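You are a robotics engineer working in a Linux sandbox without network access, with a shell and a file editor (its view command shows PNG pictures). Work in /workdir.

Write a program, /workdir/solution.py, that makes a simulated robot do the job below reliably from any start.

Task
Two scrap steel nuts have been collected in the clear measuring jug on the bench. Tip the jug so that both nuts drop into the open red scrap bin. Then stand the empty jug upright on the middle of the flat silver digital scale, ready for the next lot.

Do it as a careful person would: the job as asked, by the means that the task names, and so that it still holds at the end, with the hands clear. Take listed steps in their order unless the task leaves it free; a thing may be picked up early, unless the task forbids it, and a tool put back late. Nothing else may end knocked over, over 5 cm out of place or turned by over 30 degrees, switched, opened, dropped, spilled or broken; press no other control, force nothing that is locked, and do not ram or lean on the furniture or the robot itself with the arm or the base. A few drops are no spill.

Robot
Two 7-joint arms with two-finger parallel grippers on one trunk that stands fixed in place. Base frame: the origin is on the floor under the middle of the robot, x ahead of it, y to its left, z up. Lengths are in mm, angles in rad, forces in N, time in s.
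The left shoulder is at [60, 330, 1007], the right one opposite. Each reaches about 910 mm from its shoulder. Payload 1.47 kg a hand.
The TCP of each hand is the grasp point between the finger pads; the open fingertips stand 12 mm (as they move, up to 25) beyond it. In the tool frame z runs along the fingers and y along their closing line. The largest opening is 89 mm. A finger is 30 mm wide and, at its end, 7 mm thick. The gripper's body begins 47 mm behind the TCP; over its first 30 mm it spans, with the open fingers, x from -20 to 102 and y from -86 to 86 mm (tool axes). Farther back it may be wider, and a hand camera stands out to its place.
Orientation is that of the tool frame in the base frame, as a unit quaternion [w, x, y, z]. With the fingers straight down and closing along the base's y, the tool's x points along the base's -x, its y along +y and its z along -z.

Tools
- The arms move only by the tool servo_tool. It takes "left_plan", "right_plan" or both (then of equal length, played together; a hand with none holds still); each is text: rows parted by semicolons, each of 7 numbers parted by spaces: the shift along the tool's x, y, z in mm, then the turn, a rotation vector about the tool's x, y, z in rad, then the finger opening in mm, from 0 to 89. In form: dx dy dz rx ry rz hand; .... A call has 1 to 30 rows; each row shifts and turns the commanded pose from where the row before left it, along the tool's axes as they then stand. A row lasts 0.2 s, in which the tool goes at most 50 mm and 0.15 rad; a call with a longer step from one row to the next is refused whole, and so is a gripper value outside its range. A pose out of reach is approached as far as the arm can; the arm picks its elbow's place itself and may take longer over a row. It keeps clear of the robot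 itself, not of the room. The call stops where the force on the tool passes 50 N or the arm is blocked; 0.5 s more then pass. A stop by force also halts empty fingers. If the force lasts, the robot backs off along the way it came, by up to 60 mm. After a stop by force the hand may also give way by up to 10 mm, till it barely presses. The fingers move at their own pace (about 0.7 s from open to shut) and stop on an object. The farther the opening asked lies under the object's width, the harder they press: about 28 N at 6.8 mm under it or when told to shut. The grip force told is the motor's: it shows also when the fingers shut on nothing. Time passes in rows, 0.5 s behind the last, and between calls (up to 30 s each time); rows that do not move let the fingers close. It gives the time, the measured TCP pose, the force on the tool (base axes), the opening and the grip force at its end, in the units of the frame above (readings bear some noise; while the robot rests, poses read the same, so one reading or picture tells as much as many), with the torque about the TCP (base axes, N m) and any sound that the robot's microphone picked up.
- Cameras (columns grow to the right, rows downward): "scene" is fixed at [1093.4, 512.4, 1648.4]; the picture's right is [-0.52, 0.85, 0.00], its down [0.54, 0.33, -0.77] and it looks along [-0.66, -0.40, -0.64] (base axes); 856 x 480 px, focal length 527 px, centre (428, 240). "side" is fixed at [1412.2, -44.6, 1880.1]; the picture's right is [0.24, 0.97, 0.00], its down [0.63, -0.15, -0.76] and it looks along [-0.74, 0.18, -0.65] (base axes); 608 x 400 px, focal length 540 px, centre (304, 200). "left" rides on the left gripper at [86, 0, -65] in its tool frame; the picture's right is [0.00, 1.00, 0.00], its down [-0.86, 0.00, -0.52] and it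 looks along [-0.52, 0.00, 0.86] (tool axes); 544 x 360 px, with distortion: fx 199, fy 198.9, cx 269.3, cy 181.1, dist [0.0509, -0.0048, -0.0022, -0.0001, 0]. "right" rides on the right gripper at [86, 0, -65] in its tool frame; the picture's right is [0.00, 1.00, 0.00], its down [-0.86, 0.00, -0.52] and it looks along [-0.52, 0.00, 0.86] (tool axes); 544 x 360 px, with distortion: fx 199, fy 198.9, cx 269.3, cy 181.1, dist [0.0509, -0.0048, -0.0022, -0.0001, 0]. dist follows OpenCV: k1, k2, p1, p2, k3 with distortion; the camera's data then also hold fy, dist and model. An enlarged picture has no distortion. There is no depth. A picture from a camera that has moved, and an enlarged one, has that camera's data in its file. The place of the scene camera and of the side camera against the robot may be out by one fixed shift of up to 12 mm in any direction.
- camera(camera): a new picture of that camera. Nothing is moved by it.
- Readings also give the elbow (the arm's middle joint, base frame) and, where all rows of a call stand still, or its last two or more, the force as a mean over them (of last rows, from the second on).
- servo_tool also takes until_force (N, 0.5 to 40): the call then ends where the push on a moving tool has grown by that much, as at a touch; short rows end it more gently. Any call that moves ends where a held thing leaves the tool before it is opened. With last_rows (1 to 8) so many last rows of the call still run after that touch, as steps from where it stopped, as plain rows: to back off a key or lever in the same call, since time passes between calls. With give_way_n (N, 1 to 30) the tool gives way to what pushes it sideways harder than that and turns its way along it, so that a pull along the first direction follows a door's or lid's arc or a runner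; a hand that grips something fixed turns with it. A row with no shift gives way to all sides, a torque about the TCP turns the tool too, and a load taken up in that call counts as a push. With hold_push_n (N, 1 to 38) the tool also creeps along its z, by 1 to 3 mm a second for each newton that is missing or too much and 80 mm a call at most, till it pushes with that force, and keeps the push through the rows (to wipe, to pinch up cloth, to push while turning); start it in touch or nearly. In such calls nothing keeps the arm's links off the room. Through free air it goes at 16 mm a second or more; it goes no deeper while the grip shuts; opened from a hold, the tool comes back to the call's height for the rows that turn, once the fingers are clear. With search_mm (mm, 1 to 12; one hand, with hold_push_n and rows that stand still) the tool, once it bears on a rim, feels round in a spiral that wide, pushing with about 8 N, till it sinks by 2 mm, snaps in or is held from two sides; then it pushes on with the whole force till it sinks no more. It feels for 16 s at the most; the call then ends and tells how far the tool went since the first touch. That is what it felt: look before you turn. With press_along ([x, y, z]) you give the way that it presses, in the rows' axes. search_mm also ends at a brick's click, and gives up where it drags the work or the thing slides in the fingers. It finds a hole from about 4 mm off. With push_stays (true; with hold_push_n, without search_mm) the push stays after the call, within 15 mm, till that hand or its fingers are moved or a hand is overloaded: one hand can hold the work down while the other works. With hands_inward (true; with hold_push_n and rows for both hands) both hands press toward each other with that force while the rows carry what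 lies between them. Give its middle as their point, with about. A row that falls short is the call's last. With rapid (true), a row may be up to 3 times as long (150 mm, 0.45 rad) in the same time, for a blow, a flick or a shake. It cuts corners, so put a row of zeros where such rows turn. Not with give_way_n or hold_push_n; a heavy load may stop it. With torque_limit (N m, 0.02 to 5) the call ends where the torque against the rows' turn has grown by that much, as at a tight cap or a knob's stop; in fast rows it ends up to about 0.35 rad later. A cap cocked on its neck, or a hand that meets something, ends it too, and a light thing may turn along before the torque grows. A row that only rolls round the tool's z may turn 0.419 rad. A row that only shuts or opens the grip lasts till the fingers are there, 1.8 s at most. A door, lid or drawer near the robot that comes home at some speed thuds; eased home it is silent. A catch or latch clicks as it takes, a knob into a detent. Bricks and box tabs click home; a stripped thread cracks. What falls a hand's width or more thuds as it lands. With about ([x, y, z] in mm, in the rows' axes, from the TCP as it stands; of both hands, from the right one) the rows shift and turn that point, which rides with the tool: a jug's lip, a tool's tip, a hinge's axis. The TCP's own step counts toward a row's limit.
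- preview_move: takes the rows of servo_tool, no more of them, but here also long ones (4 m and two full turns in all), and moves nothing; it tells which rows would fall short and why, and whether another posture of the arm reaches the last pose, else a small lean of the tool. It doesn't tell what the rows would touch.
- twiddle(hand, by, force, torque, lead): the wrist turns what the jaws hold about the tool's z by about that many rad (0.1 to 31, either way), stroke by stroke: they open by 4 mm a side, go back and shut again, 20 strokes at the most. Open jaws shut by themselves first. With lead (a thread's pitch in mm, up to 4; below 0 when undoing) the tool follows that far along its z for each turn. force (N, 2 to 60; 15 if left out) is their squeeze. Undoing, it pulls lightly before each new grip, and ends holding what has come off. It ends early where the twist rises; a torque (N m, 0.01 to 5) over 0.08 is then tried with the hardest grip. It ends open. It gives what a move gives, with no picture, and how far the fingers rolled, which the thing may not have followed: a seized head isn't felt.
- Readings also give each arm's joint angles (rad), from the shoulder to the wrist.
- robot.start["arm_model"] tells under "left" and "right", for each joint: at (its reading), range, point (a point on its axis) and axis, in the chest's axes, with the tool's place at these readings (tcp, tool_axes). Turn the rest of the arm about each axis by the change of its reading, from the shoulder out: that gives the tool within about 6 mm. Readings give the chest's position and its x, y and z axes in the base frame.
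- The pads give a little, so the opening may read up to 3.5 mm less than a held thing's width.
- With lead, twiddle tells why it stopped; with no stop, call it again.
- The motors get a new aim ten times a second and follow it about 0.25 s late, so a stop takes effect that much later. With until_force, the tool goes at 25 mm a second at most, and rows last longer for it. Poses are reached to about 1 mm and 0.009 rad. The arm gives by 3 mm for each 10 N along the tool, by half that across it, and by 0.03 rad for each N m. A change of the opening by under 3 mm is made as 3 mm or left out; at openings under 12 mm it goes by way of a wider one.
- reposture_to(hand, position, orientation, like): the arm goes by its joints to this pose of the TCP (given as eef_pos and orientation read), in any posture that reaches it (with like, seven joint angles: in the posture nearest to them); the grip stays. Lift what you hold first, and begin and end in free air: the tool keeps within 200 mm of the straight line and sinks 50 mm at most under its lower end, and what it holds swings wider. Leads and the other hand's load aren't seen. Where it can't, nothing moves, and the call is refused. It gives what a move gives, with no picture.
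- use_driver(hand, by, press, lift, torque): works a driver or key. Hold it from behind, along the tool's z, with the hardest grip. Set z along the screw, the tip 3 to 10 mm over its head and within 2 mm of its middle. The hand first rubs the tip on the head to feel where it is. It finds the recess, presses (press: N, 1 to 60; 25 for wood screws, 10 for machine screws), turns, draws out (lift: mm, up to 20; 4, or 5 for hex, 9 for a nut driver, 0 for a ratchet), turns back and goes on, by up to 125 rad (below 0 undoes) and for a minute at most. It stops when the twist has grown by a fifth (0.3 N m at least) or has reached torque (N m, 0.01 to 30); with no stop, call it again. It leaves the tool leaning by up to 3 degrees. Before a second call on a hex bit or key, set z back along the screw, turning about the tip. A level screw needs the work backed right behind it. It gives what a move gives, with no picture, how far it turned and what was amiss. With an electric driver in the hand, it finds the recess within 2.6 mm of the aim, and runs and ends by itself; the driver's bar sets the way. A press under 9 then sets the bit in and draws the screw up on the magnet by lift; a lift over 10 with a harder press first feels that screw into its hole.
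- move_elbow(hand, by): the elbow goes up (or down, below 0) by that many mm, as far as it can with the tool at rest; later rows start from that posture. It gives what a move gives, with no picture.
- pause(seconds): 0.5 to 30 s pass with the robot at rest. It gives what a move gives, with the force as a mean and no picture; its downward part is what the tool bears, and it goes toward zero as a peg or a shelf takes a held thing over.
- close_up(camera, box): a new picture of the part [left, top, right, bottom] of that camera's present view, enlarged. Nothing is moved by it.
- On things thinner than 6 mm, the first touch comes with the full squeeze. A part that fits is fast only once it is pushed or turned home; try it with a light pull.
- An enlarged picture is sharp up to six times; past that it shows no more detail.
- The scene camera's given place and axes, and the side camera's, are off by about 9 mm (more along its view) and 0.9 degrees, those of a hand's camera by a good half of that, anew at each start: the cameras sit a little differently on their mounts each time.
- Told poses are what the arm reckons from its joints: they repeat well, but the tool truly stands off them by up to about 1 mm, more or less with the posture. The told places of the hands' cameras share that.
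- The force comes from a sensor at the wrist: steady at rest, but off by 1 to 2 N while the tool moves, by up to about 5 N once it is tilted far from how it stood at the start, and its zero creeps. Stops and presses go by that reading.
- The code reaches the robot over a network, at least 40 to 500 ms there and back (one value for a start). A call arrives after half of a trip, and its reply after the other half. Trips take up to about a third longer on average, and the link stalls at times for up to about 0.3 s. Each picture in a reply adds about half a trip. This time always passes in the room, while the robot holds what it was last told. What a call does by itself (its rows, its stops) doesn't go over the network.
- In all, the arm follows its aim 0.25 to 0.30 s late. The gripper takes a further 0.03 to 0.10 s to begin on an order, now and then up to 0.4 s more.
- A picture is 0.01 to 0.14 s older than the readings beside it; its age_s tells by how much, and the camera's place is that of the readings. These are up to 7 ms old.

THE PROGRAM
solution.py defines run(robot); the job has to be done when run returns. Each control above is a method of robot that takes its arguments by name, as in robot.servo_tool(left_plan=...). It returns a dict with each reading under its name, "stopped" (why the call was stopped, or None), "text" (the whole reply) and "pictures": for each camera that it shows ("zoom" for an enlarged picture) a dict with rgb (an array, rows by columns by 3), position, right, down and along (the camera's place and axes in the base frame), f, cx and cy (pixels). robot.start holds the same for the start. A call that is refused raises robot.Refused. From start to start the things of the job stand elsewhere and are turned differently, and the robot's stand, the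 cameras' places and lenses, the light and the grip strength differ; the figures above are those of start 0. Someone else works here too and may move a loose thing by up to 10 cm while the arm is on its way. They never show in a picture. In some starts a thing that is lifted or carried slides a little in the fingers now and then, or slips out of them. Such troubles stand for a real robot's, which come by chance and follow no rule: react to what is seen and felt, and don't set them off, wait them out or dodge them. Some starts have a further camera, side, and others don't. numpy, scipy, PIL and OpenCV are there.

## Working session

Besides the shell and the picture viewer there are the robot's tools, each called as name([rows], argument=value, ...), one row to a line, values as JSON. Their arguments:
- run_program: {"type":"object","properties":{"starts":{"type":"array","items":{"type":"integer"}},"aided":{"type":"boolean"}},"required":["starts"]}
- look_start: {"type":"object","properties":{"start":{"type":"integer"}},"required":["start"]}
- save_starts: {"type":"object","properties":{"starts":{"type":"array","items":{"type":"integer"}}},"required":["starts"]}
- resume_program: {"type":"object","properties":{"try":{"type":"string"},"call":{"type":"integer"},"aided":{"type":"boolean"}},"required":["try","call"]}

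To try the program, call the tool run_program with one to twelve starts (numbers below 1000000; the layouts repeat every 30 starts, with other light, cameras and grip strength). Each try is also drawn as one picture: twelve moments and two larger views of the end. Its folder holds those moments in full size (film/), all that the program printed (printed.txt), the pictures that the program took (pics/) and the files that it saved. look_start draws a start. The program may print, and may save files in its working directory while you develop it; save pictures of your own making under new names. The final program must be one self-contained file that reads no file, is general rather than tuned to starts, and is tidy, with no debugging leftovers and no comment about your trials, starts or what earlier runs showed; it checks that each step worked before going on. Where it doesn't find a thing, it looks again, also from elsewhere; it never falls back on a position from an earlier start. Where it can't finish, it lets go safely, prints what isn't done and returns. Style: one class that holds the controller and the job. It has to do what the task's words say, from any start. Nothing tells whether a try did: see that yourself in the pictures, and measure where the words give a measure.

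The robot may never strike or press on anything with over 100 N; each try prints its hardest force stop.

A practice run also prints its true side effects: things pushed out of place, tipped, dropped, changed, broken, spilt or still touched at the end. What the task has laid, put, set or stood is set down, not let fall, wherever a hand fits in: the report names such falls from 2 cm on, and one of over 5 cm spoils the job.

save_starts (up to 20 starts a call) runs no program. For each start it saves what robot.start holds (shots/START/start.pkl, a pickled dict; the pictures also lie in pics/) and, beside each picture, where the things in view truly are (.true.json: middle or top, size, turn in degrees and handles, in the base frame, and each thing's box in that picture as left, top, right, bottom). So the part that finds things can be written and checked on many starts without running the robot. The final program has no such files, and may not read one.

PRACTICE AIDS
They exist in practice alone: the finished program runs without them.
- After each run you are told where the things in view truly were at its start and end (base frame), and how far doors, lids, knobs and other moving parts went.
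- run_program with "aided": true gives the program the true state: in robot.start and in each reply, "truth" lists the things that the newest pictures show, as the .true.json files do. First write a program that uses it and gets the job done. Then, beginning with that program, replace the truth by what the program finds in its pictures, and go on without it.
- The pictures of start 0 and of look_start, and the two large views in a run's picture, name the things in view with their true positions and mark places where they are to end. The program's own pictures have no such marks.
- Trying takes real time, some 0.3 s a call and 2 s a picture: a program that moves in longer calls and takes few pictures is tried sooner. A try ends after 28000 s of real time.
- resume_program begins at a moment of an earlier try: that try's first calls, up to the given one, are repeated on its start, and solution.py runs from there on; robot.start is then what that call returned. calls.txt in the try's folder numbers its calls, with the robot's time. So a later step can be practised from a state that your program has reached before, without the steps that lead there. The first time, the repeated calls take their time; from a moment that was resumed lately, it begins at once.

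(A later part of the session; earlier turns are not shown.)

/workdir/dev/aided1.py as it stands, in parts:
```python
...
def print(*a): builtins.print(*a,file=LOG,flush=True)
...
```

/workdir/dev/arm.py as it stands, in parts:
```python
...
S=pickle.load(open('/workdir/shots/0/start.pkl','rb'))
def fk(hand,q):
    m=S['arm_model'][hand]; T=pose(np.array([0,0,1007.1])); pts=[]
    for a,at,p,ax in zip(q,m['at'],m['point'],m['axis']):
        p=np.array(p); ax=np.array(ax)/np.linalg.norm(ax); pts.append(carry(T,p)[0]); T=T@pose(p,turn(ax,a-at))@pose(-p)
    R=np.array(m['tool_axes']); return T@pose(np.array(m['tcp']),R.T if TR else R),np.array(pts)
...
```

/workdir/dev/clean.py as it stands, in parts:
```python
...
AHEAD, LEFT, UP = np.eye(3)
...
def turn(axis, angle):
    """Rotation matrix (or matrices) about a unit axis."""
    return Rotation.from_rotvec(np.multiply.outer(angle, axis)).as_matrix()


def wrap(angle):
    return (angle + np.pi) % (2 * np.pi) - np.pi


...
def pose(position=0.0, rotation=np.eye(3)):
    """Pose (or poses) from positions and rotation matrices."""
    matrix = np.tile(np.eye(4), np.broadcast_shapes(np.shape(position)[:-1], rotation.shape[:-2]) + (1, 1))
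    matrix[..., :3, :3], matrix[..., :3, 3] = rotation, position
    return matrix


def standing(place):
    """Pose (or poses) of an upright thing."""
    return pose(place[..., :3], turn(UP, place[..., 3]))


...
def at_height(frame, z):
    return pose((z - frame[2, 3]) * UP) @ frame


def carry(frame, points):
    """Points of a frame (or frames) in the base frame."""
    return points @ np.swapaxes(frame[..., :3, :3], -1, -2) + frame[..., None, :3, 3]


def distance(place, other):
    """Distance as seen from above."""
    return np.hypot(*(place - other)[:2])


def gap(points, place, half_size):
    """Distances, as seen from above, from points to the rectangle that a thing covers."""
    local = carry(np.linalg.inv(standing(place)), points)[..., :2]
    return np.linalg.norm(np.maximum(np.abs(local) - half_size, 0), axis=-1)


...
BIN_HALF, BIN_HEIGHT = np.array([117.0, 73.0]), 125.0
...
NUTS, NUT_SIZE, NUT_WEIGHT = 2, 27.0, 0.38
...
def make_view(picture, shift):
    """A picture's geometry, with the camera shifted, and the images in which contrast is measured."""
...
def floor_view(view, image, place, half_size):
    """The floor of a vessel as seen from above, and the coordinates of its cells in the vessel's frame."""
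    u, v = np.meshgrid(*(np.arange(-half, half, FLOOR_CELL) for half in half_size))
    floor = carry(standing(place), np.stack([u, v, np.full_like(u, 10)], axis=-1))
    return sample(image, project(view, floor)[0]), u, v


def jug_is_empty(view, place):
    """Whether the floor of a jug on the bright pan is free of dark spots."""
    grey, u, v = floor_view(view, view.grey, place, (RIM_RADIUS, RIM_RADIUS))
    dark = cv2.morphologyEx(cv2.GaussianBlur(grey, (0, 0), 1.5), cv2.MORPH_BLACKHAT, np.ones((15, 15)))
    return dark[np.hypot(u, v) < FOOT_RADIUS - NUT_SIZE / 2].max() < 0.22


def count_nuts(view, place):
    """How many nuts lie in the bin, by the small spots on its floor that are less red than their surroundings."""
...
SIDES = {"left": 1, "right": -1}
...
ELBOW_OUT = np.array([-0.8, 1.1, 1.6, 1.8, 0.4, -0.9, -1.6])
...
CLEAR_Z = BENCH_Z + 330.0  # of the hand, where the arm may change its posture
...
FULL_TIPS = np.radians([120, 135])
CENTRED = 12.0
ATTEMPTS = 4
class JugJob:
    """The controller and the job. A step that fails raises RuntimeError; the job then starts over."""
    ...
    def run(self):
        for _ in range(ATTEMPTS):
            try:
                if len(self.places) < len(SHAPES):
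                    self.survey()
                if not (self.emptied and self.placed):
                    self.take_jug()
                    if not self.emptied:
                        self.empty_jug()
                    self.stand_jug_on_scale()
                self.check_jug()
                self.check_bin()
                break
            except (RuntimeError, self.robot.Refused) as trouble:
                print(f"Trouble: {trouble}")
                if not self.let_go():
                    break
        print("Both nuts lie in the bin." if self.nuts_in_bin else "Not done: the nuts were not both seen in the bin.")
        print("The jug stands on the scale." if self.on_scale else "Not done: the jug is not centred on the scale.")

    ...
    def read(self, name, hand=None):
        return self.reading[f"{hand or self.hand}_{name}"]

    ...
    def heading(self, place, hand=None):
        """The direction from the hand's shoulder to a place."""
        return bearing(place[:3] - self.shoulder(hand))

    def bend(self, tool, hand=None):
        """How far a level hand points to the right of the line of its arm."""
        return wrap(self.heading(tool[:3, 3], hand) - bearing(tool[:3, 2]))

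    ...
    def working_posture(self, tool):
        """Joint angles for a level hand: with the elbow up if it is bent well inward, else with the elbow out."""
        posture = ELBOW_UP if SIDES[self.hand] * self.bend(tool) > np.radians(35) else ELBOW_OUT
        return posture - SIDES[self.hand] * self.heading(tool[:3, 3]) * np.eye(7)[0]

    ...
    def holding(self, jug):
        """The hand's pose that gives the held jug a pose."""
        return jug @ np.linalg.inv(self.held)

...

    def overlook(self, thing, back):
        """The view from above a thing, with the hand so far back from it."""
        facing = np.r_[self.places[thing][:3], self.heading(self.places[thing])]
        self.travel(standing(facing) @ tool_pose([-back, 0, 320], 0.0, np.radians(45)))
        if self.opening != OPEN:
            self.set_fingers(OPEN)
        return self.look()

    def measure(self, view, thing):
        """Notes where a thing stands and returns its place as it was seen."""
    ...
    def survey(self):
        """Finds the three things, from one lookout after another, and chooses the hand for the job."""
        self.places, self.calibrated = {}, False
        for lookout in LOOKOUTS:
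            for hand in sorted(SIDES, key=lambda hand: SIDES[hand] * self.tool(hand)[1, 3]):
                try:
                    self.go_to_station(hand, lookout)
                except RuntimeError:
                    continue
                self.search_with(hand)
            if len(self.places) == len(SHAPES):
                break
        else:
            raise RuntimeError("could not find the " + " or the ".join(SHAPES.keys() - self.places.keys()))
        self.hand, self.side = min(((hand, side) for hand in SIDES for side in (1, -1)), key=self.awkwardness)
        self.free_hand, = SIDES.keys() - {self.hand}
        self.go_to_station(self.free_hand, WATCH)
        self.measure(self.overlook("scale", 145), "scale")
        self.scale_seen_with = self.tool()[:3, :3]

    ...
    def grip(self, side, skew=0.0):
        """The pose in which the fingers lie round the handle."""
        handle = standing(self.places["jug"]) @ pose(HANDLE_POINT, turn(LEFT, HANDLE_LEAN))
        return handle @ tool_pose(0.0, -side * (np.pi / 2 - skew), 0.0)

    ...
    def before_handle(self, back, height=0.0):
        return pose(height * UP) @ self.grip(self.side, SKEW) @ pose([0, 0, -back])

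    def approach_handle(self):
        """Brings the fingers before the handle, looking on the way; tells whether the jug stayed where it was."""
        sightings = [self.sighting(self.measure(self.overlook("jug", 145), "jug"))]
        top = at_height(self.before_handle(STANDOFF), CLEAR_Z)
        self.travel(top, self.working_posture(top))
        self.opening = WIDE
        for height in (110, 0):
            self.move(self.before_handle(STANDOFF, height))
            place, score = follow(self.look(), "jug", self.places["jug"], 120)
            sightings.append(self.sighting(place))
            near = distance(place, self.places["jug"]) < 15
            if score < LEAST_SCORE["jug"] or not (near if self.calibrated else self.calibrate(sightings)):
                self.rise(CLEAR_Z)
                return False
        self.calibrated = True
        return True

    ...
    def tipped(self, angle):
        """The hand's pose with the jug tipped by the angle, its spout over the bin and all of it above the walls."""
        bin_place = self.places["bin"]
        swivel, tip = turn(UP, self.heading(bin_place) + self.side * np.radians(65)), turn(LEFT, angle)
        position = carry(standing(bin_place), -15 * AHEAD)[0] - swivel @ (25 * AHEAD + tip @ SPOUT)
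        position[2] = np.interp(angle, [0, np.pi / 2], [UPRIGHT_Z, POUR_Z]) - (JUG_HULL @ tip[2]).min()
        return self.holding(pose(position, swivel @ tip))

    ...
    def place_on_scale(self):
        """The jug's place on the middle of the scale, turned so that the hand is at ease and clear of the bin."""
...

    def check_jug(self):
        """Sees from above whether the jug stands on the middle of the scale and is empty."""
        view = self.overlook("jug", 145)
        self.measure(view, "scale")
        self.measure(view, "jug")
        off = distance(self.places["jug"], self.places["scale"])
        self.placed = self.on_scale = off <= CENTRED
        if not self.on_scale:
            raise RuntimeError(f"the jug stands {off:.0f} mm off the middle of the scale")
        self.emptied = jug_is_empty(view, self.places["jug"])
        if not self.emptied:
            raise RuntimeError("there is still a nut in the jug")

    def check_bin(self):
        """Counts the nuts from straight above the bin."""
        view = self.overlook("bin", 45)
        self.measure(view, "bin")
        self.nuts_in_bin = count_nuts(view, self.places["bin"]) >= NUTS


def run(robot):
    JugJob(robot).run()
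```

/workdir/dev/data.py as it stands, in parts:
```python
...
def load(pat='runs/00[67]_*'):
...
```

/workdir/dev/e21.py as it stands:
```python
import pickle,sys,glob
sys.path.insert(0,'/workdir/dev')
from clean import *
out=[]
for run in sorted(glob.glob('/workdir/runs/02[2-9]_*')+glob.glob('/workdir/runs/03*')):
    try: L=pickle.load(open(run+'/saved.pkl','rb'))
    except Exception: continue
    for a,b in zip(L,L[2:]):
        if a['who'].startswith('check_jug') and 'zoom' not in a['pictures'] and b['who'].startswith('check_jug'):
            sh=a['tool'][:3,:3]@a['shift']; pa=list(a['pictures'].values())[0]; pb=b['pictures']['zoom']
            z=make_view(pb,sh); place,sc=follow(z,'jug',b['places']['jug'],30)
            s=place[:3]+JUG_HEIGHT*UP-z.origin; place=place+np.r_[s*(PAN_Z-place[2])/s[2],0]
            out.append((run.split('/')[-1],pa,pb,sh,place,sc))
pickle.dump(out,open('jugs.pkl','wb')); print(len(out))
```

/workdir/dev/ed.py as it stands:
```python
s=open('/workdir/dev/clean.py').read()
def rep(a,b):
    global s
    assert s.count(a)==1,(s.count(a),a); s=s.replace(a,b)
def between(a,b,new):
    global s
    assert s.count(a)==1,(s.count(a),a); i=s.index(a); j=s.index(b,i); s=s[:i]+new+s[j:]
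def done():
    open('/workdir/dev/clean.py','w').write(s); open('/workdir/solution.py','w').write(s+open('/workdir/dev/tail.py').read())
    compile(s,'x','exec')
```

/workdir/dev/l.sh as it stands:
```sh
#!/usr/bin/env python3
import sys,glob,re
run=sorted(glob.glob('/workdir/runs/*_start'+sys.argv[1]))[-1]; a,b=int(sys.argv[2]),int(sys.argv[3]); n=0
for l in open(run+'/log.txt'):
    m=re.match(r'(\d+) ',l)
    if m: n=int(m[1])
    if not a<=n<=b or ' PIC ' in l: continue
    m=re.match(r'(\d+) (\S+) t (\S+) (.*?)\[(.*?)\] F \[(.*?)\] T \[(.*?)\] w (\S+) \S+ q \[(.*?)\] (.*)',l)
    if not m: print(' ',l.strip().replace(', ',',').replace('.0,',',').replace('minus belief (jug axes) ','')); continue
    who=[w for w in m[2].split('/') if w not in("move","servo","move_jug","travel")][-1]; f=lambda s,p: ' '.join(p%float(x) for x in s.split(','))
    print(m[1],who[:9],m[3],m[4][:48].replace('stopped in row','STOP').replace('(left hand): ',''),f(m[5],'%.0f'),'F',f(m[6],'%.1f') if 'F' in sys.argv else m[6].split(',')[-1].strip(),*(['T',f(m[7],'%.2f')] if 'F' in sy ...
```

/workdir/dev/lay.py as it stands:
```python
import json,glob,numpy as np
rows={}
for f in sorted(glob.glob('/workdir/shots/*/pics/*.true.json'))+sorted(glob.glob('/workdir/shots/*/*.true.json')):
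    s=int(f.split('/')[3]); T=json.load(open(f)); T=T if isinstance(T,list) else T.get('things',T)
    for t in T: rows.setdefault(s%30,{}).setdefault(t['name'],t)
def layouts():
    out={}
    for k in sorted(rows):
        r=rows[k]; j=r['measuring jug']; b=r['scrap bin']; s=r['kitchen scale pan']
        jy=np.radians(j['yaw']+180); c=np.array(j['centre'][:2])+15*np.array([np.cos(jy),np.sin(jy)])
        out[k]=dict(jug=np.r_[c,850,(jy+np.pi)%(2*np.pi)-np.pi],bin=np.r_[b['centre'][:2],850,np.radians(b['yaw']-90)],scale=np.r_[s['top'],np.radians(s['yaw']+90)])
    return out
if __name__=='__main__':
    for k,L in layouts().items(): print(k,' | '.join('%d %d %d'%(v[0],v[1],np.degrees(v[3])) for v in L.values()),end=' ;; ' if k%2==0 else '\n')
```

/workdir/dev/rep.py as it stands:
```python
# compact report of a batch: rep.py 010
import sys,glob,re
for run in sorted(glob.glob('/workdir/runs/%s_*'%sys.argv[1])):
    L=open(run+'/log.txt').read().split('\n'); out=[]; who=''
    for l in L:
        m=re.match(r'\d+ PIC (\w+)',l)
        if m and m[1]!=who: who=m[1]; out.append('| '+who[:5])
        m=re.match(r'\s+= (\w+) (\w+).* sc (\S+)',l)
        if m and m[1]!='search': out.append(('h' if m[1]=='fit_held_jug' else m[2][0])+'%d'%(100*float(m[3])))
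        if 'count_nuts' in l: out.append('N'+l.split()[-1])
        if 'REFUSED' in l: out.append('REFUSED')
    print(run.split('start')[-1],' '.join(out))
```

```bash
cd /workdir/dev && python3 rep.py 027 | sed 's/.*| take_ \(.*\)/\1/' | cut -c1-150; ./l.sh 141 24 48 | grep -E "bin|tip|aim" | cut -c1-100; echo; ./l.sh 151 33 60 F | grep -v follow | cut -c1-140; echo; ./l.sh 145 12 60 | grep -E "camera_s|scale|jug \[|set_down|END" | cut -c1-120; python3 e21.py; python3 - <<'E'
import pickle,sys
sys.path.insert(0,'/workdir/dev')
from clean import *
J=pickle.load(open('/workdir/dev/jugs.pkl','rb')); ims=[]
for name,pa,pb,sh,place,sc in J:
    if name.startswith('027'):
        z=make_view(pa,sh); g,u,v=floor_view(z,z.grey,place,(58.8,58.8)); d=cv2.morphologyEx(cv2.GaussianBlur(g,(0,0),1.5),cv2.MORPH_BLACKHAT,np.ones((15,15)))
        print(name[-3:],'%.2f'%d[np.hypot(u,v)<36.5].max(),end=' | ')
    if name in('027_start151','027_start145'): ims.append(pb['rgb'])
cv2.imwrite('/workdir/dev/t.png',np.hstack([cv2.resize(i,(480,318)) for i in ims])[...,::-1])
E
```

```text
j75 j89 j69 j77 | empty b34 b35 b27 b28 b28 b32 | stand b27 b28 s85 s79 s48 s47 | check s84 s83 j62 j70 | check b31 b28 N2
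j78 j96 j66 j76 | empty b30 b28 b23 b22 b24 b24 | stand b22 b22 s80 s78 s48 s55 | check s82 s74 j56 j67 | check b25 b22 N2
j73 j89 j71 j66 | empty b28 b33 b23 b26 b23 b27 | stand b22 b25 s82 s78 s50 s49 | check s85 s87 j60 j67 | check b31 b28 N2
j80 j88 j74 j74 | empty b31 b28 b24 b23 b24 b24 | stand b24 b24 s73 s71 s54 s51 | check s83 s79 j57 j72 | check b31 b28 N2
j81 j93 j72 j66 | empty b36 b30 b26 b23 b24 b23 | stand b25 b24 s75 s60 s44 s40 | check s86 s85 j63 j69 | check b31 b28 N2
j69 j88 j70 j79 | empty b30 b30 b21 b21 b22 b24 | stand b21 b20 s53 s52 s48 s43 | check s81 s80 j62 j72 | check b30 b28 N2
j68 j85 j75 j80 | empty b32 b28 b23 b21 b23 b21 | stand b23 b22 s79 s79 s44 s52 | check s81 s77 j57 j64 | check b31 b28 N2
j71 j91 j71 j72 | empty b26 b22 b21 b18 b22 b18 | stand b21 b19 s77 s77 s38 s47 | check s82 s80 j47 j67 | check b28 b26 N2
j69 j89 j66 j80 | empty b28 b25 b19 b21 b22 b19 | stand b18 b20 s74 s79 s43 s50 | check s81 s85 j54 j72 | check b28 b28 N2
j71 j92 j70 j71 | empty b31 b30 b24 b24 b24 b25 | stand b23 b23 s77 s83 s45 s54 | check s86 s84 j59 j72 | check b32 b28 N2
j65 j65 j67 j69 | empty b10 b10 b22 b17 b21 b18 b22 b18 | stand b21 b17 s80 s57 s50 s36 | check s84 s80 j66 j61 | check b28 b27 N2
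j85 j93 j72 j81 | empty b31 b27 b23 b21 b24 b23 | stand b23 b22 s62 s64 s43 s49 | check s80 s80 j62 j71 | check b31 b30 N2
  = follow bin [684.4,208.8,850.0] 169 sc 0.34
  = follow bin [683.4,204.8,850.0] 170 sc 0.35
31 aim_at_bi 53.0   582 50 1117 F -1.8 w 9.6 q -0.7 1.4 1.9 2.4 0.4 -1.1 -1.8 e480,1060 
  = follow bin [683.4,207.8,850.0] 169 sc 0.27
  = follow bin [683.4,204.8,850.0] 170 sc 0.28
35 tip 60.7   636 123 1159 F -1.9 w 9.6 q -0.6 1.8 2.3 2.1 0.7 -1.1 -1.1 e470,979 
36 aim_at_bi 61.7   636 124 1160 F -1.8 w 9.6 q -0.6 1.8 2.3 2.1 0.7 -1.1 -1.1 e475,980 
  = follow bin [683.4,206.8,850.0] 170 sc 0.29
  = follow bin [683.4,204.8,850.0] 170 sc 0.32
39 tip 68.0   706 217 1163 F -1.1 w 9.6 q -0.7 1.8 2.4 1.9 1.1 -0.9 -0.8 e503,984 thud, thud
40 tip 73.8   582 50 1118 F -1.3 w 9.6 q -0.8 1.2 1.8 2.4 0.3 -1.0 -1.5 e484,1114 
  = follow bin [684.4,209.8,850.0] 170 sc 0.27
  = follow bin [683.4,206.8,850.0] 170 sc 0.28

33 aim_at_bi 70.6   549 16 1116 F 0.3 -0.3 -1.9 T -0.14 0.19 0.04 w 9.6 q -0.7 1.3 1.8 2.4 0.3 -1.1 -1.6 e467,1088 
36 weigh 74.9   549 16 1116 F 0.3 -0.4 -1.6 T -0.10 0.22 0.07 w 9.6 q -0.7 1.3 1.8 2.4 0.3 -1.1 -1.6 e467,1090 
37 tip 79.3   608 85 1160 F 0.0 -0.6 -1.6 T 0.10 0.04 0.13 w 9.6 q -0.6 1.8 2.3 2.2 0.7 -1.1 -1.0 e463,984 
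38 aim_at_bi 80.5   607 84 1160 F 0.4 -0.4 -1.7 T 0.09 0.03 0.07 w 9.6 q -0.6 1.8 2.3 2.2 0.7 -1.1 -1.0 e460,985 
41 tip 87.8   683 174 1162 F 0.3 -0.5 -1.2 T 0.11 -0.02 0.09 w 9.6 q -0.7 1.8 2.4 1.9 1.0 -0.9 -0.7 e491,982 thud
42 tip 93.8   548 16 1118 F 0.1 -0.5 -0.9 T -0.06 0.17 0.11 w 9.6 q -0.7 1.2 1.8 2.4 0.3 -1.0 -1.5 e470,1115 
43 weigh 95.6   548 16 1118 F 0.3 -0.7 -1.1 T -0.08 0.15 0.11 w 9.6 q -0.7 1.2 1.8 2.4 0.3 -1.0 -1.5 e470,1115 
46 carry_ove 100.1   644 -128 1116 F 0.4 -0.3 -1.1 T -0.07 0.17 0.07 w 9.6 q -0.1 1.2 1.6 1.7 0.3 -0.9 -1.5 e315,1109 
49 lower 109.1   642 -130 991 F 0.3 -0.3 -1.2 T -0.08 0.15 0.06 w 9.6 q -0.1 1.5 1.4 1.8 -0.0 -1.0 -1.4 e314,1026 
52 lower 113.7 STOP 9 the force on the t 643 -129 965 F 0.8 -0.4 0.3 T -0.05 0.07 0.00 w 9.6 q -0.1 1.6 1.4 1.8 -0.1 -1.0 -1.4 e314,1006 
53 set_finge 115.1   643 -129 965 F 0.2 -0.1 0.6 T 0.04 0.08 0.04 w 18.9 q -0.1 1.6 1.4 1.8 -0.1 -1.0 -1.4 e314,1006 
54 back_away 117.7   586 -81 965 F 0.2 -0.4 0.3 T 0.02 0.03 0.09 w 18.9 q -0.3 1.5 1.4 2.1 -0.1 -1.1 -1.4 e363,1014 
55 rise 120.0   586 -80 1181 F 0.8 -0.4 0.7 T 0.05 0.08 0.04 w 18.9 q -0.3 1.1 1.8 2.0 0.5 -1.0 -1.6 e367,1155 
56 overlook 123.1   582 18 1189 F -0.1 0.2 0.4 T -0.03 0.00 0.01 w 18.9 q 0.3 -0.1 0.2 1.9 0.0 0.6 -0.0 e310,1303 
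57 set_finge 124.7   582 18 1188 F -0.5 0.0 0.1 T -0.01 -0.05 0.05 w 88.4 q 0.3 -0.1 0.2 1.9 0.0 0.6 -0.0 e310,1303 
  = jug_is_empty False

  = follow scale [671.5,-113.5,868.0] 1 sc 0.92
  = follow scale [670.5,-113.5,868.0] 0 sc 0.91
  = follow jug [656,302.5,851.5] 1 sc 0.81
  = follow jug [655.5,302,851.5] 1 sc 0.93
  = follow jug [660.2,289.5,851.5] 2 sc 0.72
  = camera_shift [-2.4,9.1,-3.1] mis 4.3
  = follow jug [646.5,293.5,850.0] 4 sc 0.66
  = camera_shift [-2.6,7.3,-3.5] mis 5.6
  = follow scale [649.7,-125.7,868.0] -0 sc 0.75
  = follow scale [651.7,-125.7,868.0] -0 sc 0.60
  = follow scale [647.7,-125.7,868.0] 0 sc 0.44
  = follow scale [651.7,-124.7,868.0] 0 sc 0.40
  = follow scale [662.7,-115.7,868.0] 1 sc 0.86
  = follow scale [661.7,-115.7,868.0] 1 sc 0.85
  = follow jug [675.2,-120,867.0] 57 sc 0.63
  = follow jug [670,-117.5,873.5] 55 sc 0.69
56
141 0.09 | 142 0.08 | 143 0.09 | 144 0.09 | 145 0.09 | 146 0.07 | 147 0.09 | 148 0.07 | 149 0.08 | 150 0.08 | 151 0.29 | 151 0.16 | 152 0.09 | 
```

View /workdir/dev/t.png

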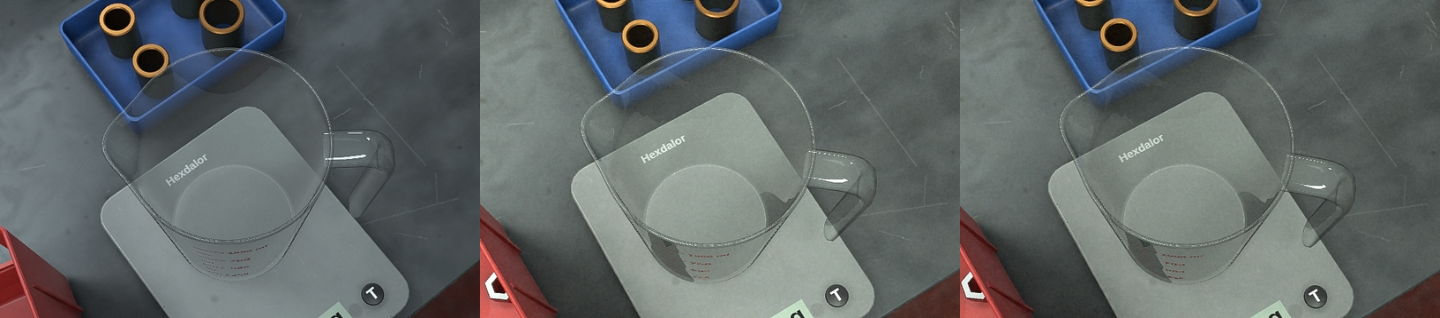

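```bash
cd /workdir/dev && python3 - <<'E'
exec(open('/workdir/dev/ed.py').read())
between('    def check_jug(self)','def run(robot)','''    def check_result(self):
        """Sees from above whether the jug stands on the middle of the scale and both nuts lie in the bin."""
        jug_view = self.overlook("jug")
        self.measure(jug_view, "scale")
        self.measure(jug_view, "jug")
        off = distance(self.places["jug"], self.places["scale"])
        self.placed = self.on_scale = off <= CENTRED
        if not self.on_scale:
            raise RuntimeError(f"the jug stands {off:.0f} mm off the middle of the scale")
        bin_view = self.overlook("bin", back=45)
        self.measure(bin_view, "bin")
        self.nuts_in_bin = count_nuts(bin_view, self.places["bin"]) >= NUTS
        if not self.nuts_in_bin and not jug_is_empty(jug_view, self.places["jug"]):
            self.emptied = False
            raise RuntimeError("there is still a nut in the jug")


''')
rep('''                self.check_jug()
                self.check_bin()''','''                self.check_result()''')
rep('def overlook(self, thing, back):','def overlook(self, thing, back=145):')
rep('self.overlook("scale", 145)','self.overlook("scale")')
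rep('self.overlook("jug", 145)','self.overlook("jug")')
rep('CENTRED = 12.0','CENTRED = 10.0')
done()
E
```

```text
(no output)
```

run_program(starts=[101,112,117,118,123,128], aided=true)

```text
start 101: the program ran to its end; ended at 115 s after 61 calls; force stops 0; side effects: none; picture: runs/028_start101/film.png
truly, at the start (base frame, mm): measuring jug middle [635.0, 293.0, 922.0], turned 180.0 degrees; scrap bin middle [672.0, 115.0, 912.0], turned 77.0 degrees; M16 nut middle [630.0, 293.0, 860.0], turned -90.0 degrees; M16 nut middle [670.0, 293.0, 860.0], turned -90.0 degrees; kitchen scale pan top [658.0, -117.0, 868.0], turned -90.0 degrees; kitchen scale tare button middle [554.0, -172.0, 869.0], slid to -0.0 (shut 0.0, open 2.0); kitchen scale middle [640.0, -117.0, 859.0], turned -90.0 degrees
truly, at the end (base frame, mm): measuring jug middle [649.0, -123.0, 940.0], turned -136.0 degrees; scrap bin middle [672.0, 115.0, 912.0], turned 77.0 degrees; M16 nut middle [692.0, 160.0, 860.0], turned -119.0 degrees; M16 nut middle [676.0, 81.0, 860.0], turned 142.0 degrees; kitchen scale pan top [658.0, -117.0, 868.0], turned -90.0 degrees; kitchen scale middle [640.0, -117.0, 859.0], turned -90.0 degrees; kitchen scale tare button middle [554.0, -172.0, 869.0], slid to -0.0 (shut 0.0, open 2.0); left bench drawer middle [697.0, 117.0, 734.0], slid to 0.0 (shut 0.0, open 400.0); small bronze bush middle [820.0, -147.0, 871.0], turned -90.0 degrees
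truly, parts that move: kitchen scale tare button slides from 0 (shut) to 2 (open) mm: -0 at the start, -0 to -0 on the way, -0 at the end; left bench drawer slides from 0 (shut) to 400 (open) mm: 0 at the start, 0 to 0 on the way, 0 at the end
Both nuts lie in the bin.
The jug stands on the scale.

start 112: the program ran to its end; ended at 102 s after 61 calls; force stops 0; side effects: none; picture: runs/028_start112/film.png
truly, at the start (base frame, mm): measuring jug middle [635.0, 357.0, 922.0], turned 180.0 degrees; scrap bin middle [694.0, 188.0, 912.0], turned 83.0 degrees; M16 nut middle [630.0, 357.0, 860.0], turned -90.0 degrees; M16 nut middle [670.0, 357.0, 860.0], turned -90.0 degrees; kitchen scale pan top [658.0, -53.0, 868.0], turned -90.0 degrees; kitchen scale tare button middle [554.0, -108.0, 869.0], slid to -0.0 (shut 0.0, open 2.0); kitchen scale middle [640.0, -53.0, 859.0], turned -90.0 degrees
truly, at the end (base frame, mm): measuring jug middle [652.0, -64.0, 940.0], turned -132.0 degrees; scrap bin middle [695.0, 188.0, 912.0], turned 83.0 degrees; M16 nut middle [748.0, 241.0, 866.0], turned 11.0 degrees; M16 nut middle [703.0, 245.0, 860.0], turned 53.0 degrees; kitchen scale pan top [658.0, -53.0, 868.0], turned -90.0 degrees; kitchen scale middle [640.0, -53.0, 859.0], turned -90.0 degrees; kitchen scale tare button middle [554.0, -108.0, 869.0], slid to -0.0 (shut 0.0, open 2.0); left bench drawer middle [697.0, 117.0, 734.0], slid to 0.0 (shut 0.0, open 400.0); small bronze bush middle [820.0, -83.0, 871.0], turned -90.0 degrees
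truly, parts that move: kitchen scale tare button slides from 0 (shut) to 2 (open) mm: -0 at the start, -0 to -0 on the way, -0 at the end; left bench drawer slides from 0 (shut) to 400 (open) mm: 0 at the start, 0 to 0 on the way, 0 at the end
Both nuts lie in the bin.
The jug stands on the scale.

start 117: the program ran to its end; ended at 110 s after 61 calls; force stops 0; side effects: none; picture: runs/028_start117/film.png
truly, at the start (base frame, mm): measuring jug middle [635.0, 394.0, 922.0], turned 180.0 degrees; scrap bin middle [721.0, 209.0, 912.0], turned 91.0 degrees; M16 nut middle [630.0, 394.0, 860.0], turned -90.0 degrees; M16 nut middle [670.0, 394.0, 860.0], turned -90.0 degrees; kitchen scale pan top [658.0, -16.0, 868.0], turned -90.0 degrees
truly, at the end (base frame, mm): measuring jug middle [654.0, -34.0, 940.0], turned -130.0 degrees; scrap bin middle [721.0, 210.0, 912.0], turned 92.0 degrees; M16 nut middle [781.0, 262.0, 860.0], turned 167.0 degrees; M16 nut middle [727.0, 201.0, 866.0], turned -21.0 degrees; kitchen scale pan top [658.0, -16.0, 868.0], turned -90.0 degrees; kitchen scale middle [640.0, -16.0, 859.0], turned -90.0 degrees; small bronze bush middle [820.0, -46.0, 871.0], turned -90.0 degrees; kitchen scale tare button middle [554.0, -71.0, 869.0], slid to -0.0 (shut 0.0, open 2.0); left bench drawer middle [697.0, 167.0, 734.0], slid to 0.0 (shut 0.0, open 400.0); small bronze bush middle [870.0, -46.0, 871.0], turned -70.0 degrees
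truly, parts that move: kitchen scale tare button slides from 0 (shut) to 2 (open) mm: -0 at the start, -0 to -0 on the way, -0 at the end; left bench drawer slides from 0 (shut) to 400 (open) mm: 0 at the start, 0 to 0 on the way, 0 at the end
Both nuts lie in the bin.
The jug stands on the scale.

start 118: the program ran to its end; ended at 108 s after 61 calls; force stops 0; side effects: none; picture: runs/028_start118/film.png
truly, at the start (base frame, mm): measuring jug middle [635.0, 453.0, 922.0], turned 180.0 degrees; scrap bin middle [615.0, 260.0, 912.0], turned 88.0 degrees; M16 nut middle [630.0, 453.0, 860.0], turned -90.0 degrees; M16 nut middle [670.0, 453.0, 860.0], turned -90.0 degrees; kitchen scale pan top [658.0, 43.0, 868.0], turned -90.0 degrees; kitchen scale tare button middle [554.0, -12.0, 869.0], slid to -0.0 (shut 0.0, open 2.0)
truly, at the end (base frame, mm): measuring jug middle [650.0, 32.0, 940.0], turned -128.0 degrees; scrap bin middle [614.0, 261.0, 912.0], turned 88.0 degrees; M16 nut middle [518.0, 293.0, 867.0], turned 32.0 degrees; M16 nut middle [531.0, 270.0, 860.0], turned 68.0 degrees; kitchen scale pan top [658.0, 43.0, 868.0], turned -90.0 degrees; kitchen scale middle [640.0, 43.0, 859.0], turned -90.0 degrees; kitchen scale tare button middle [554.0, -12.0, 869.0], slid to -0.0 (shut 0.0, open 2.0)
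truly, parts that move: kitchen scale tare button slides from 0 (shut) to 2 (open) mm: -0 at the start, -0 to -0 on the way, -0 at the end; left bench drawer slides from 0 (shut) to 400 (open) mm: 0 at the start, 0 to 0 on the way, 0 at the end
Both nuts lie in the bin.
The jug stands on the scale.

start 123: the program ran to its end; ended at 100 s after 61 calls; force stops 0; side effects: none; picture: runs/028_start123/film.png
truly, at the start (base frame, mm): measuring jug middle [635.0, 421.0, 922.0], turned 180.0 degrees; scrap bin middle [680.0, 265.0, 912.0], turned -89.0 degrees; M16 nut middle [630.0, 421.0, 860.0], turned -90.0 degrees; M16 nut middle [670.0, 421.0, 860.0], turned -90.0 degrees; kitchen scale pan top [658.0, 11.0, 868.0], turned -90.0 degrees; kitchen scale tare button middle [554.0, -44.0, 869.0], slid to -0.0 (shut 0.0, open 2.0); kitchen scale middle [640.0, 11.0, 859.0], turned -90.0 degrees
truly, at the end (base frame, mm): measuring jug middle [649.0, -1.0, 940.0], turned -130.0 degrees; scrap bin middle [680.0, 264.0, 912.0], turned -89.0 degrees; M16 nut middle [701.0, 244.0, 866.0], turned -108.0 degrees; M16 nut middle [704.0, 277.0, 866.0], turned 31.0 degrees; kitchen scale pan top [658.0, 11.0, 868.0], turned -90.0 degrees; kitchen scale middle [640.0, 11.0, 859.0], turned -90.0 degrees; kitchen scale tare button middle [554.0, -44.0, 869.0], slid to -0.0 (shut 0.0, open 2.0)
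truly, parts that move: kitchen scale tare button slides from 0 (shut) to 2 (open) mm: -0 at the start, -0 to -0 on the way, -0 at the end; left bench drawer slides from 0 (shut) to 400 (open) mm: 0 at the start, 0 to 0 on the way, 0 at the end
Both nuts lie in the bin.
The jug stands on the scale.

start 128: the program ran to its end; ended at 106 s after 61 calls; force stops 0; side effects: none; picture: runs/028_start128/film.png
truly, at the start (base frame, mm): measuring jug middle [635.0, 378.0, 922.0], turned 180.0 degrees; scrap bin middle [695.0, 181.0, 912.0], turned -70.0 degrees; M16 nut middle [630.0, 378.0, 860.0], turned -90.0 degrees; M16 nut middle [670.0, 378.0, 860.0], turned -90.0 degrees; kitchen scale pan top [658.0, -32.0, 868.0], turned -90.0 degrees; kitchen scale tare button middle [554.0, -87.0, 869.0], slid to -0.0 (shut 0.0, open 2.0)
truly, at the end (base frame, mm): measuring jug middle [654.0, -51.0, 940.0], turned -125.0 degrees; scrap bin middle [696.0, 181.0, 912.0], turned -70.0 degrees; M16 nut middle [697.0, 224.0, 860.0], turned 55.0 degrees; M16 nut middle [745.0, 191.0, 860.0], turned -3.0 degrees; kitchen scale pan top [658.0, -32.0, 868.0], turned -90.0 degrees; kitchen scale middle [640.0, -32.0, 859.0], turned -90.0 degrees; kitchen scale tare button middle [554.0, -87.0, 869.0], slid to -0.0 (shut 0.0, open 2.0); small bronze bush middle [820.0, -62.0, 871.0], turned -90.0 degrees; left bench drawer middle [697.0, 117.0, 734.0], slid to 0.0 (shut 0.0, open 400.0); small bronze bush middle [870.0, -62.0, 871.0], turned -70.0 degrees
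truly, parts that move: kitchen scale tare button slides from 0 (shut) to 2 (open) mm: -0 at the start, -0 to -0 on the way, -0 at the end; left bench drawer slides from 0 (shut) to 400 (open) mm: 0 at the start, 0 to 0 on the way, 0 at the end
Both nuts lie in the bin.
The jug stands on the scale.
```

```bash
cd /workdir/dev && cat > e25.py <<'E'
from arm import *
from lay import layouts
LAY=layouts()
class R: start=S
def solve(hand,G,q):
    lim=np.array(S['arm_model'][hand]['range'])
    def f(x):
        T,p=fk(hand,x); E=np.linalg.inv(G)@T
        return np.r_[E[:3,3],300*Rotation.from_matrix(E[:3,:3]).as_rotvec(),1.0*(x-q)]
    r=least_squares(f,np.clip(q,lim[:,0]+.01,lim[:,1]-.01),bounds=lim.T,max_nfev=40); return r.x,np.linalg.norm(r.fun[:6])
for k in (9,16):
  for ang in (-45,-22,22,45):
    for mid in ((645,0),(645,120),(700,-60)):
        P={n:np.array(p,float) for n,p in LAY[k].items()}; c=(P['jug'][:3]+P['scale'][:3])/2; c[2]=0; a=np.radians(ang)
        P={n:np.r_[turn(UP,a)@(p[:3]-c)+[*mid,0],p[3]+a] for n,p in P.items()}
        j=JugJob(R); j.places=P; j.hand,j.side=min(((h,s) for h in SIDES for s in (1,-1)),key=j.awkwardness)
        G=j.grip(j.side); j.held=np.linalg.inv(G)@standing(P['jug']); top=at_height(j.before_handle(75),CLEAR_Z)
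        q=j.working_posture(top); errs=[]
        sd=j.holding(standing(j.place_on_scale()))
        for n,g in [('top',top),('low',j.before_handle(75)),('grip',G),('t0',j.tipped(0.)),('t60',j.tipped(1.)),('t120',j.tipped(2.1)),('t60',j.tipped(1.)),('t0',j.tipped(0.)),('set',sd),('back',sd@pose([0,0,-75]))]:
            if n=='t0' and len(errs)==3 and j.side==SIDES[j.hand]: q=ELBOW_OUT-SIDES[j.hand]*j.heading(g[:3,3])*np.eye(7)[0]
            q,e=solve(j.hand,g,q); errs.append((n,e))
        room=lambda t: gap(carry(t,np.outer(np.linspace(-300,-50,11),UP)),P['bin'],BIN_HALF).min()
        print(k,ang,mid,j.hand,j.side,'bend %.0f'%np.degrees(j.bend(G)),'room %.0f %.0f'%(room(j.before_handle(75)),room(sd)),[(n,int(e)) for n,e in errs if e>5])
E
timeout 550 python3 e25.py
```

```text
9 -45 (645, 0) left -1 bend -55 room 10 115 []
9 -45 (645, 120) left -1 bend -45 room 10 117 []
9 -45 (700, -60) right -1 bend -11 room 10 154 []
9 -22 (645, 0) left 1 bend 102 room 215 158 []
9 -22 (645, 120) left 1 bend 114 room 215 188 []
9 -22 (700, -60) left 1 bend 97 room 215 158 [('grip', 5)]
9 22 (645, 0) right -1 bend -63 room 10 117 []
9 22 (645, 120) right -1 bend -57 room 10 115 []
9 22 (700, -60) left 1 bend 41 room 215 0 []
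9 45 (645, 0) right 1 bend 93 room 215 130 [('top', 16), ('grip', 29), ('set', 17), ('back', 19)]
9 45 (645, 120) right -1 bend -80 room 10 102 []
9 45 (700, -60) right 1 bend 84 room 215 115 [('set', 17), ('back', 21)]
16 -45 (645, 0) left -1 bend -55 room 124 115 [('t120', 17)]
16 -45 (645, 120) left -1 bend -45 room 124 128 []
16 -45 (700, -60) right -1 bend -11 room 124 212 [('back', 15)]
16 -22 (645, 0) left 1 bend 102 room 254 244 []
16 -22 (645, 120) left 1 bend 114 room 254 261 []
16 -22 (700, -60) left 1 bend 97 room 254 244 [('grip', 5)]
16 22 (645, 0) right -1 bend -63 room 124 116 [('t120', 8)]
16 22 (645, 120) right -1 bend -57 room 124 117 []
16 22 (700, -60) right -1 bend -70 room 124 116 []
16 45 (645, 0) right -1 bend -87 room 124 115 []
16 45 (645, 120) right -1 bend -80 room 124 115 []
16 45 (700, -60) right -1 bend -96 room 124 116 [('t120', 15)]
```

```bash
cd /workdir/dev && python3 - <<'E'
from arm import *
from lay import layouts
LAY=layouts()
for k in sorted(LAY):
    P=LAY[k]; j=P['jug']; b=(P['bin'][:3]-j[:3])@turn(UP,j[3]); m=(P['jug']+P['scale'])[:2]/2
    print(k,'jug',j[:2].round().astype(int),'yaw %d'%np.degrees(j[3]),'mid y %d'%m[1],'bin rel',b[:2].round().astype(int),'%d'%np.degrees(wrap(P['bin'][3]-j[3])),end=' | ' if k%2==0 else '\n')
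E
```

```text
0 jug [650 411] yaw 0 mid y 206 bin rel [  85 -224] 178 | 1 jug [700 353] yaw 0 mid y 148 bin rel [ -17 -196] 2
2 jug [650 205] yaw 0 mid y 0 bin rel [  74 -162] -179 | 3 jug [650 421] yaw 0 mid y 216 bin rel [  30 -156] -179
4 jug [650 407] yaw 0 mid y 202 bin rel [  50 -210] -180 | 5 jug [650 173] yaw 0 mid y -32 bin rel [  72 -186] -15
6 jug [498 140] yaw 45 mid y -2 bin rel [ 117 -175] 176 | 7 jug [650 456] yaw 0 mid y 251 bin rel [  13 -210] 175
8 jug [650 378] yaw 0 mid y 173 bin rel [  45 -197] -160 | 9 jug [650 288] yaw 0 mid y 83 bin rel [ -14 -198] -18
10 jug [650 435] yaw 0 mid y 230 bin rel [  72 -198] 172 | 11 jug [650 293] yaw 0 mid y 88 bin rel [  22 -178] -13
12 jug [650 193] yaw 0 mid y -12 bin rel [  24 -197] 167 | 13 jug [650 349] yaw 0 mid y 144 bin rel [ -45 -200] 0
14 jug [700 254] yaw 0 mid y 49 bin rel [  11 -186] 15 | 15 jug [700 452] yaw 0 mid y 247 bin rel [  50 -210] -180
16 jug [700 239] yaw 0 mid y 34 bin rel [ 112 -189] 157 | 17 jug [742 200] yaw 0 mid y -5 bin rel [ -57 -193] 158
18 jug [650 338] yaw 0 mid y 133 bin rel [ 103 -183] -179 | 19 jug [700 323] yaw 0 mid y 118 bin rel [  25 -237] 0
20 jug [650 199] yaw 0 mid y -6 bin rel [  50 -210] -180 | 21 jug [700 422] yaw 0 mid y 217 bin rel [  22 -168] 168
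22 jug [650 357] yaw 0 mid y 152 bin rel [  44 -169] -6 | 23 jug [650 405] yaw 0 mid y 200 bin rel [ 109 -200] 170
24 jug [739 250] yaw 0 mid y 45 bin rel [ -64 -174] 13 | 25 jug [650 292] yaw 0 mid y 87 bin rel [ -23 -182] -13
26 jug [650 199] yaw 0 mid y -6 bin rel [  71 -225] 6 | 27 jug [650 394] yaw 0 mid y 189 bin rel [  71 -185] 0
28 jug [650 453] yaw 0 mid y 248 bin rel [ -35 -193] -2 | 29 jug [650 334] yaw 0 mid y 129 bin rel [ 118 -201] 18
```

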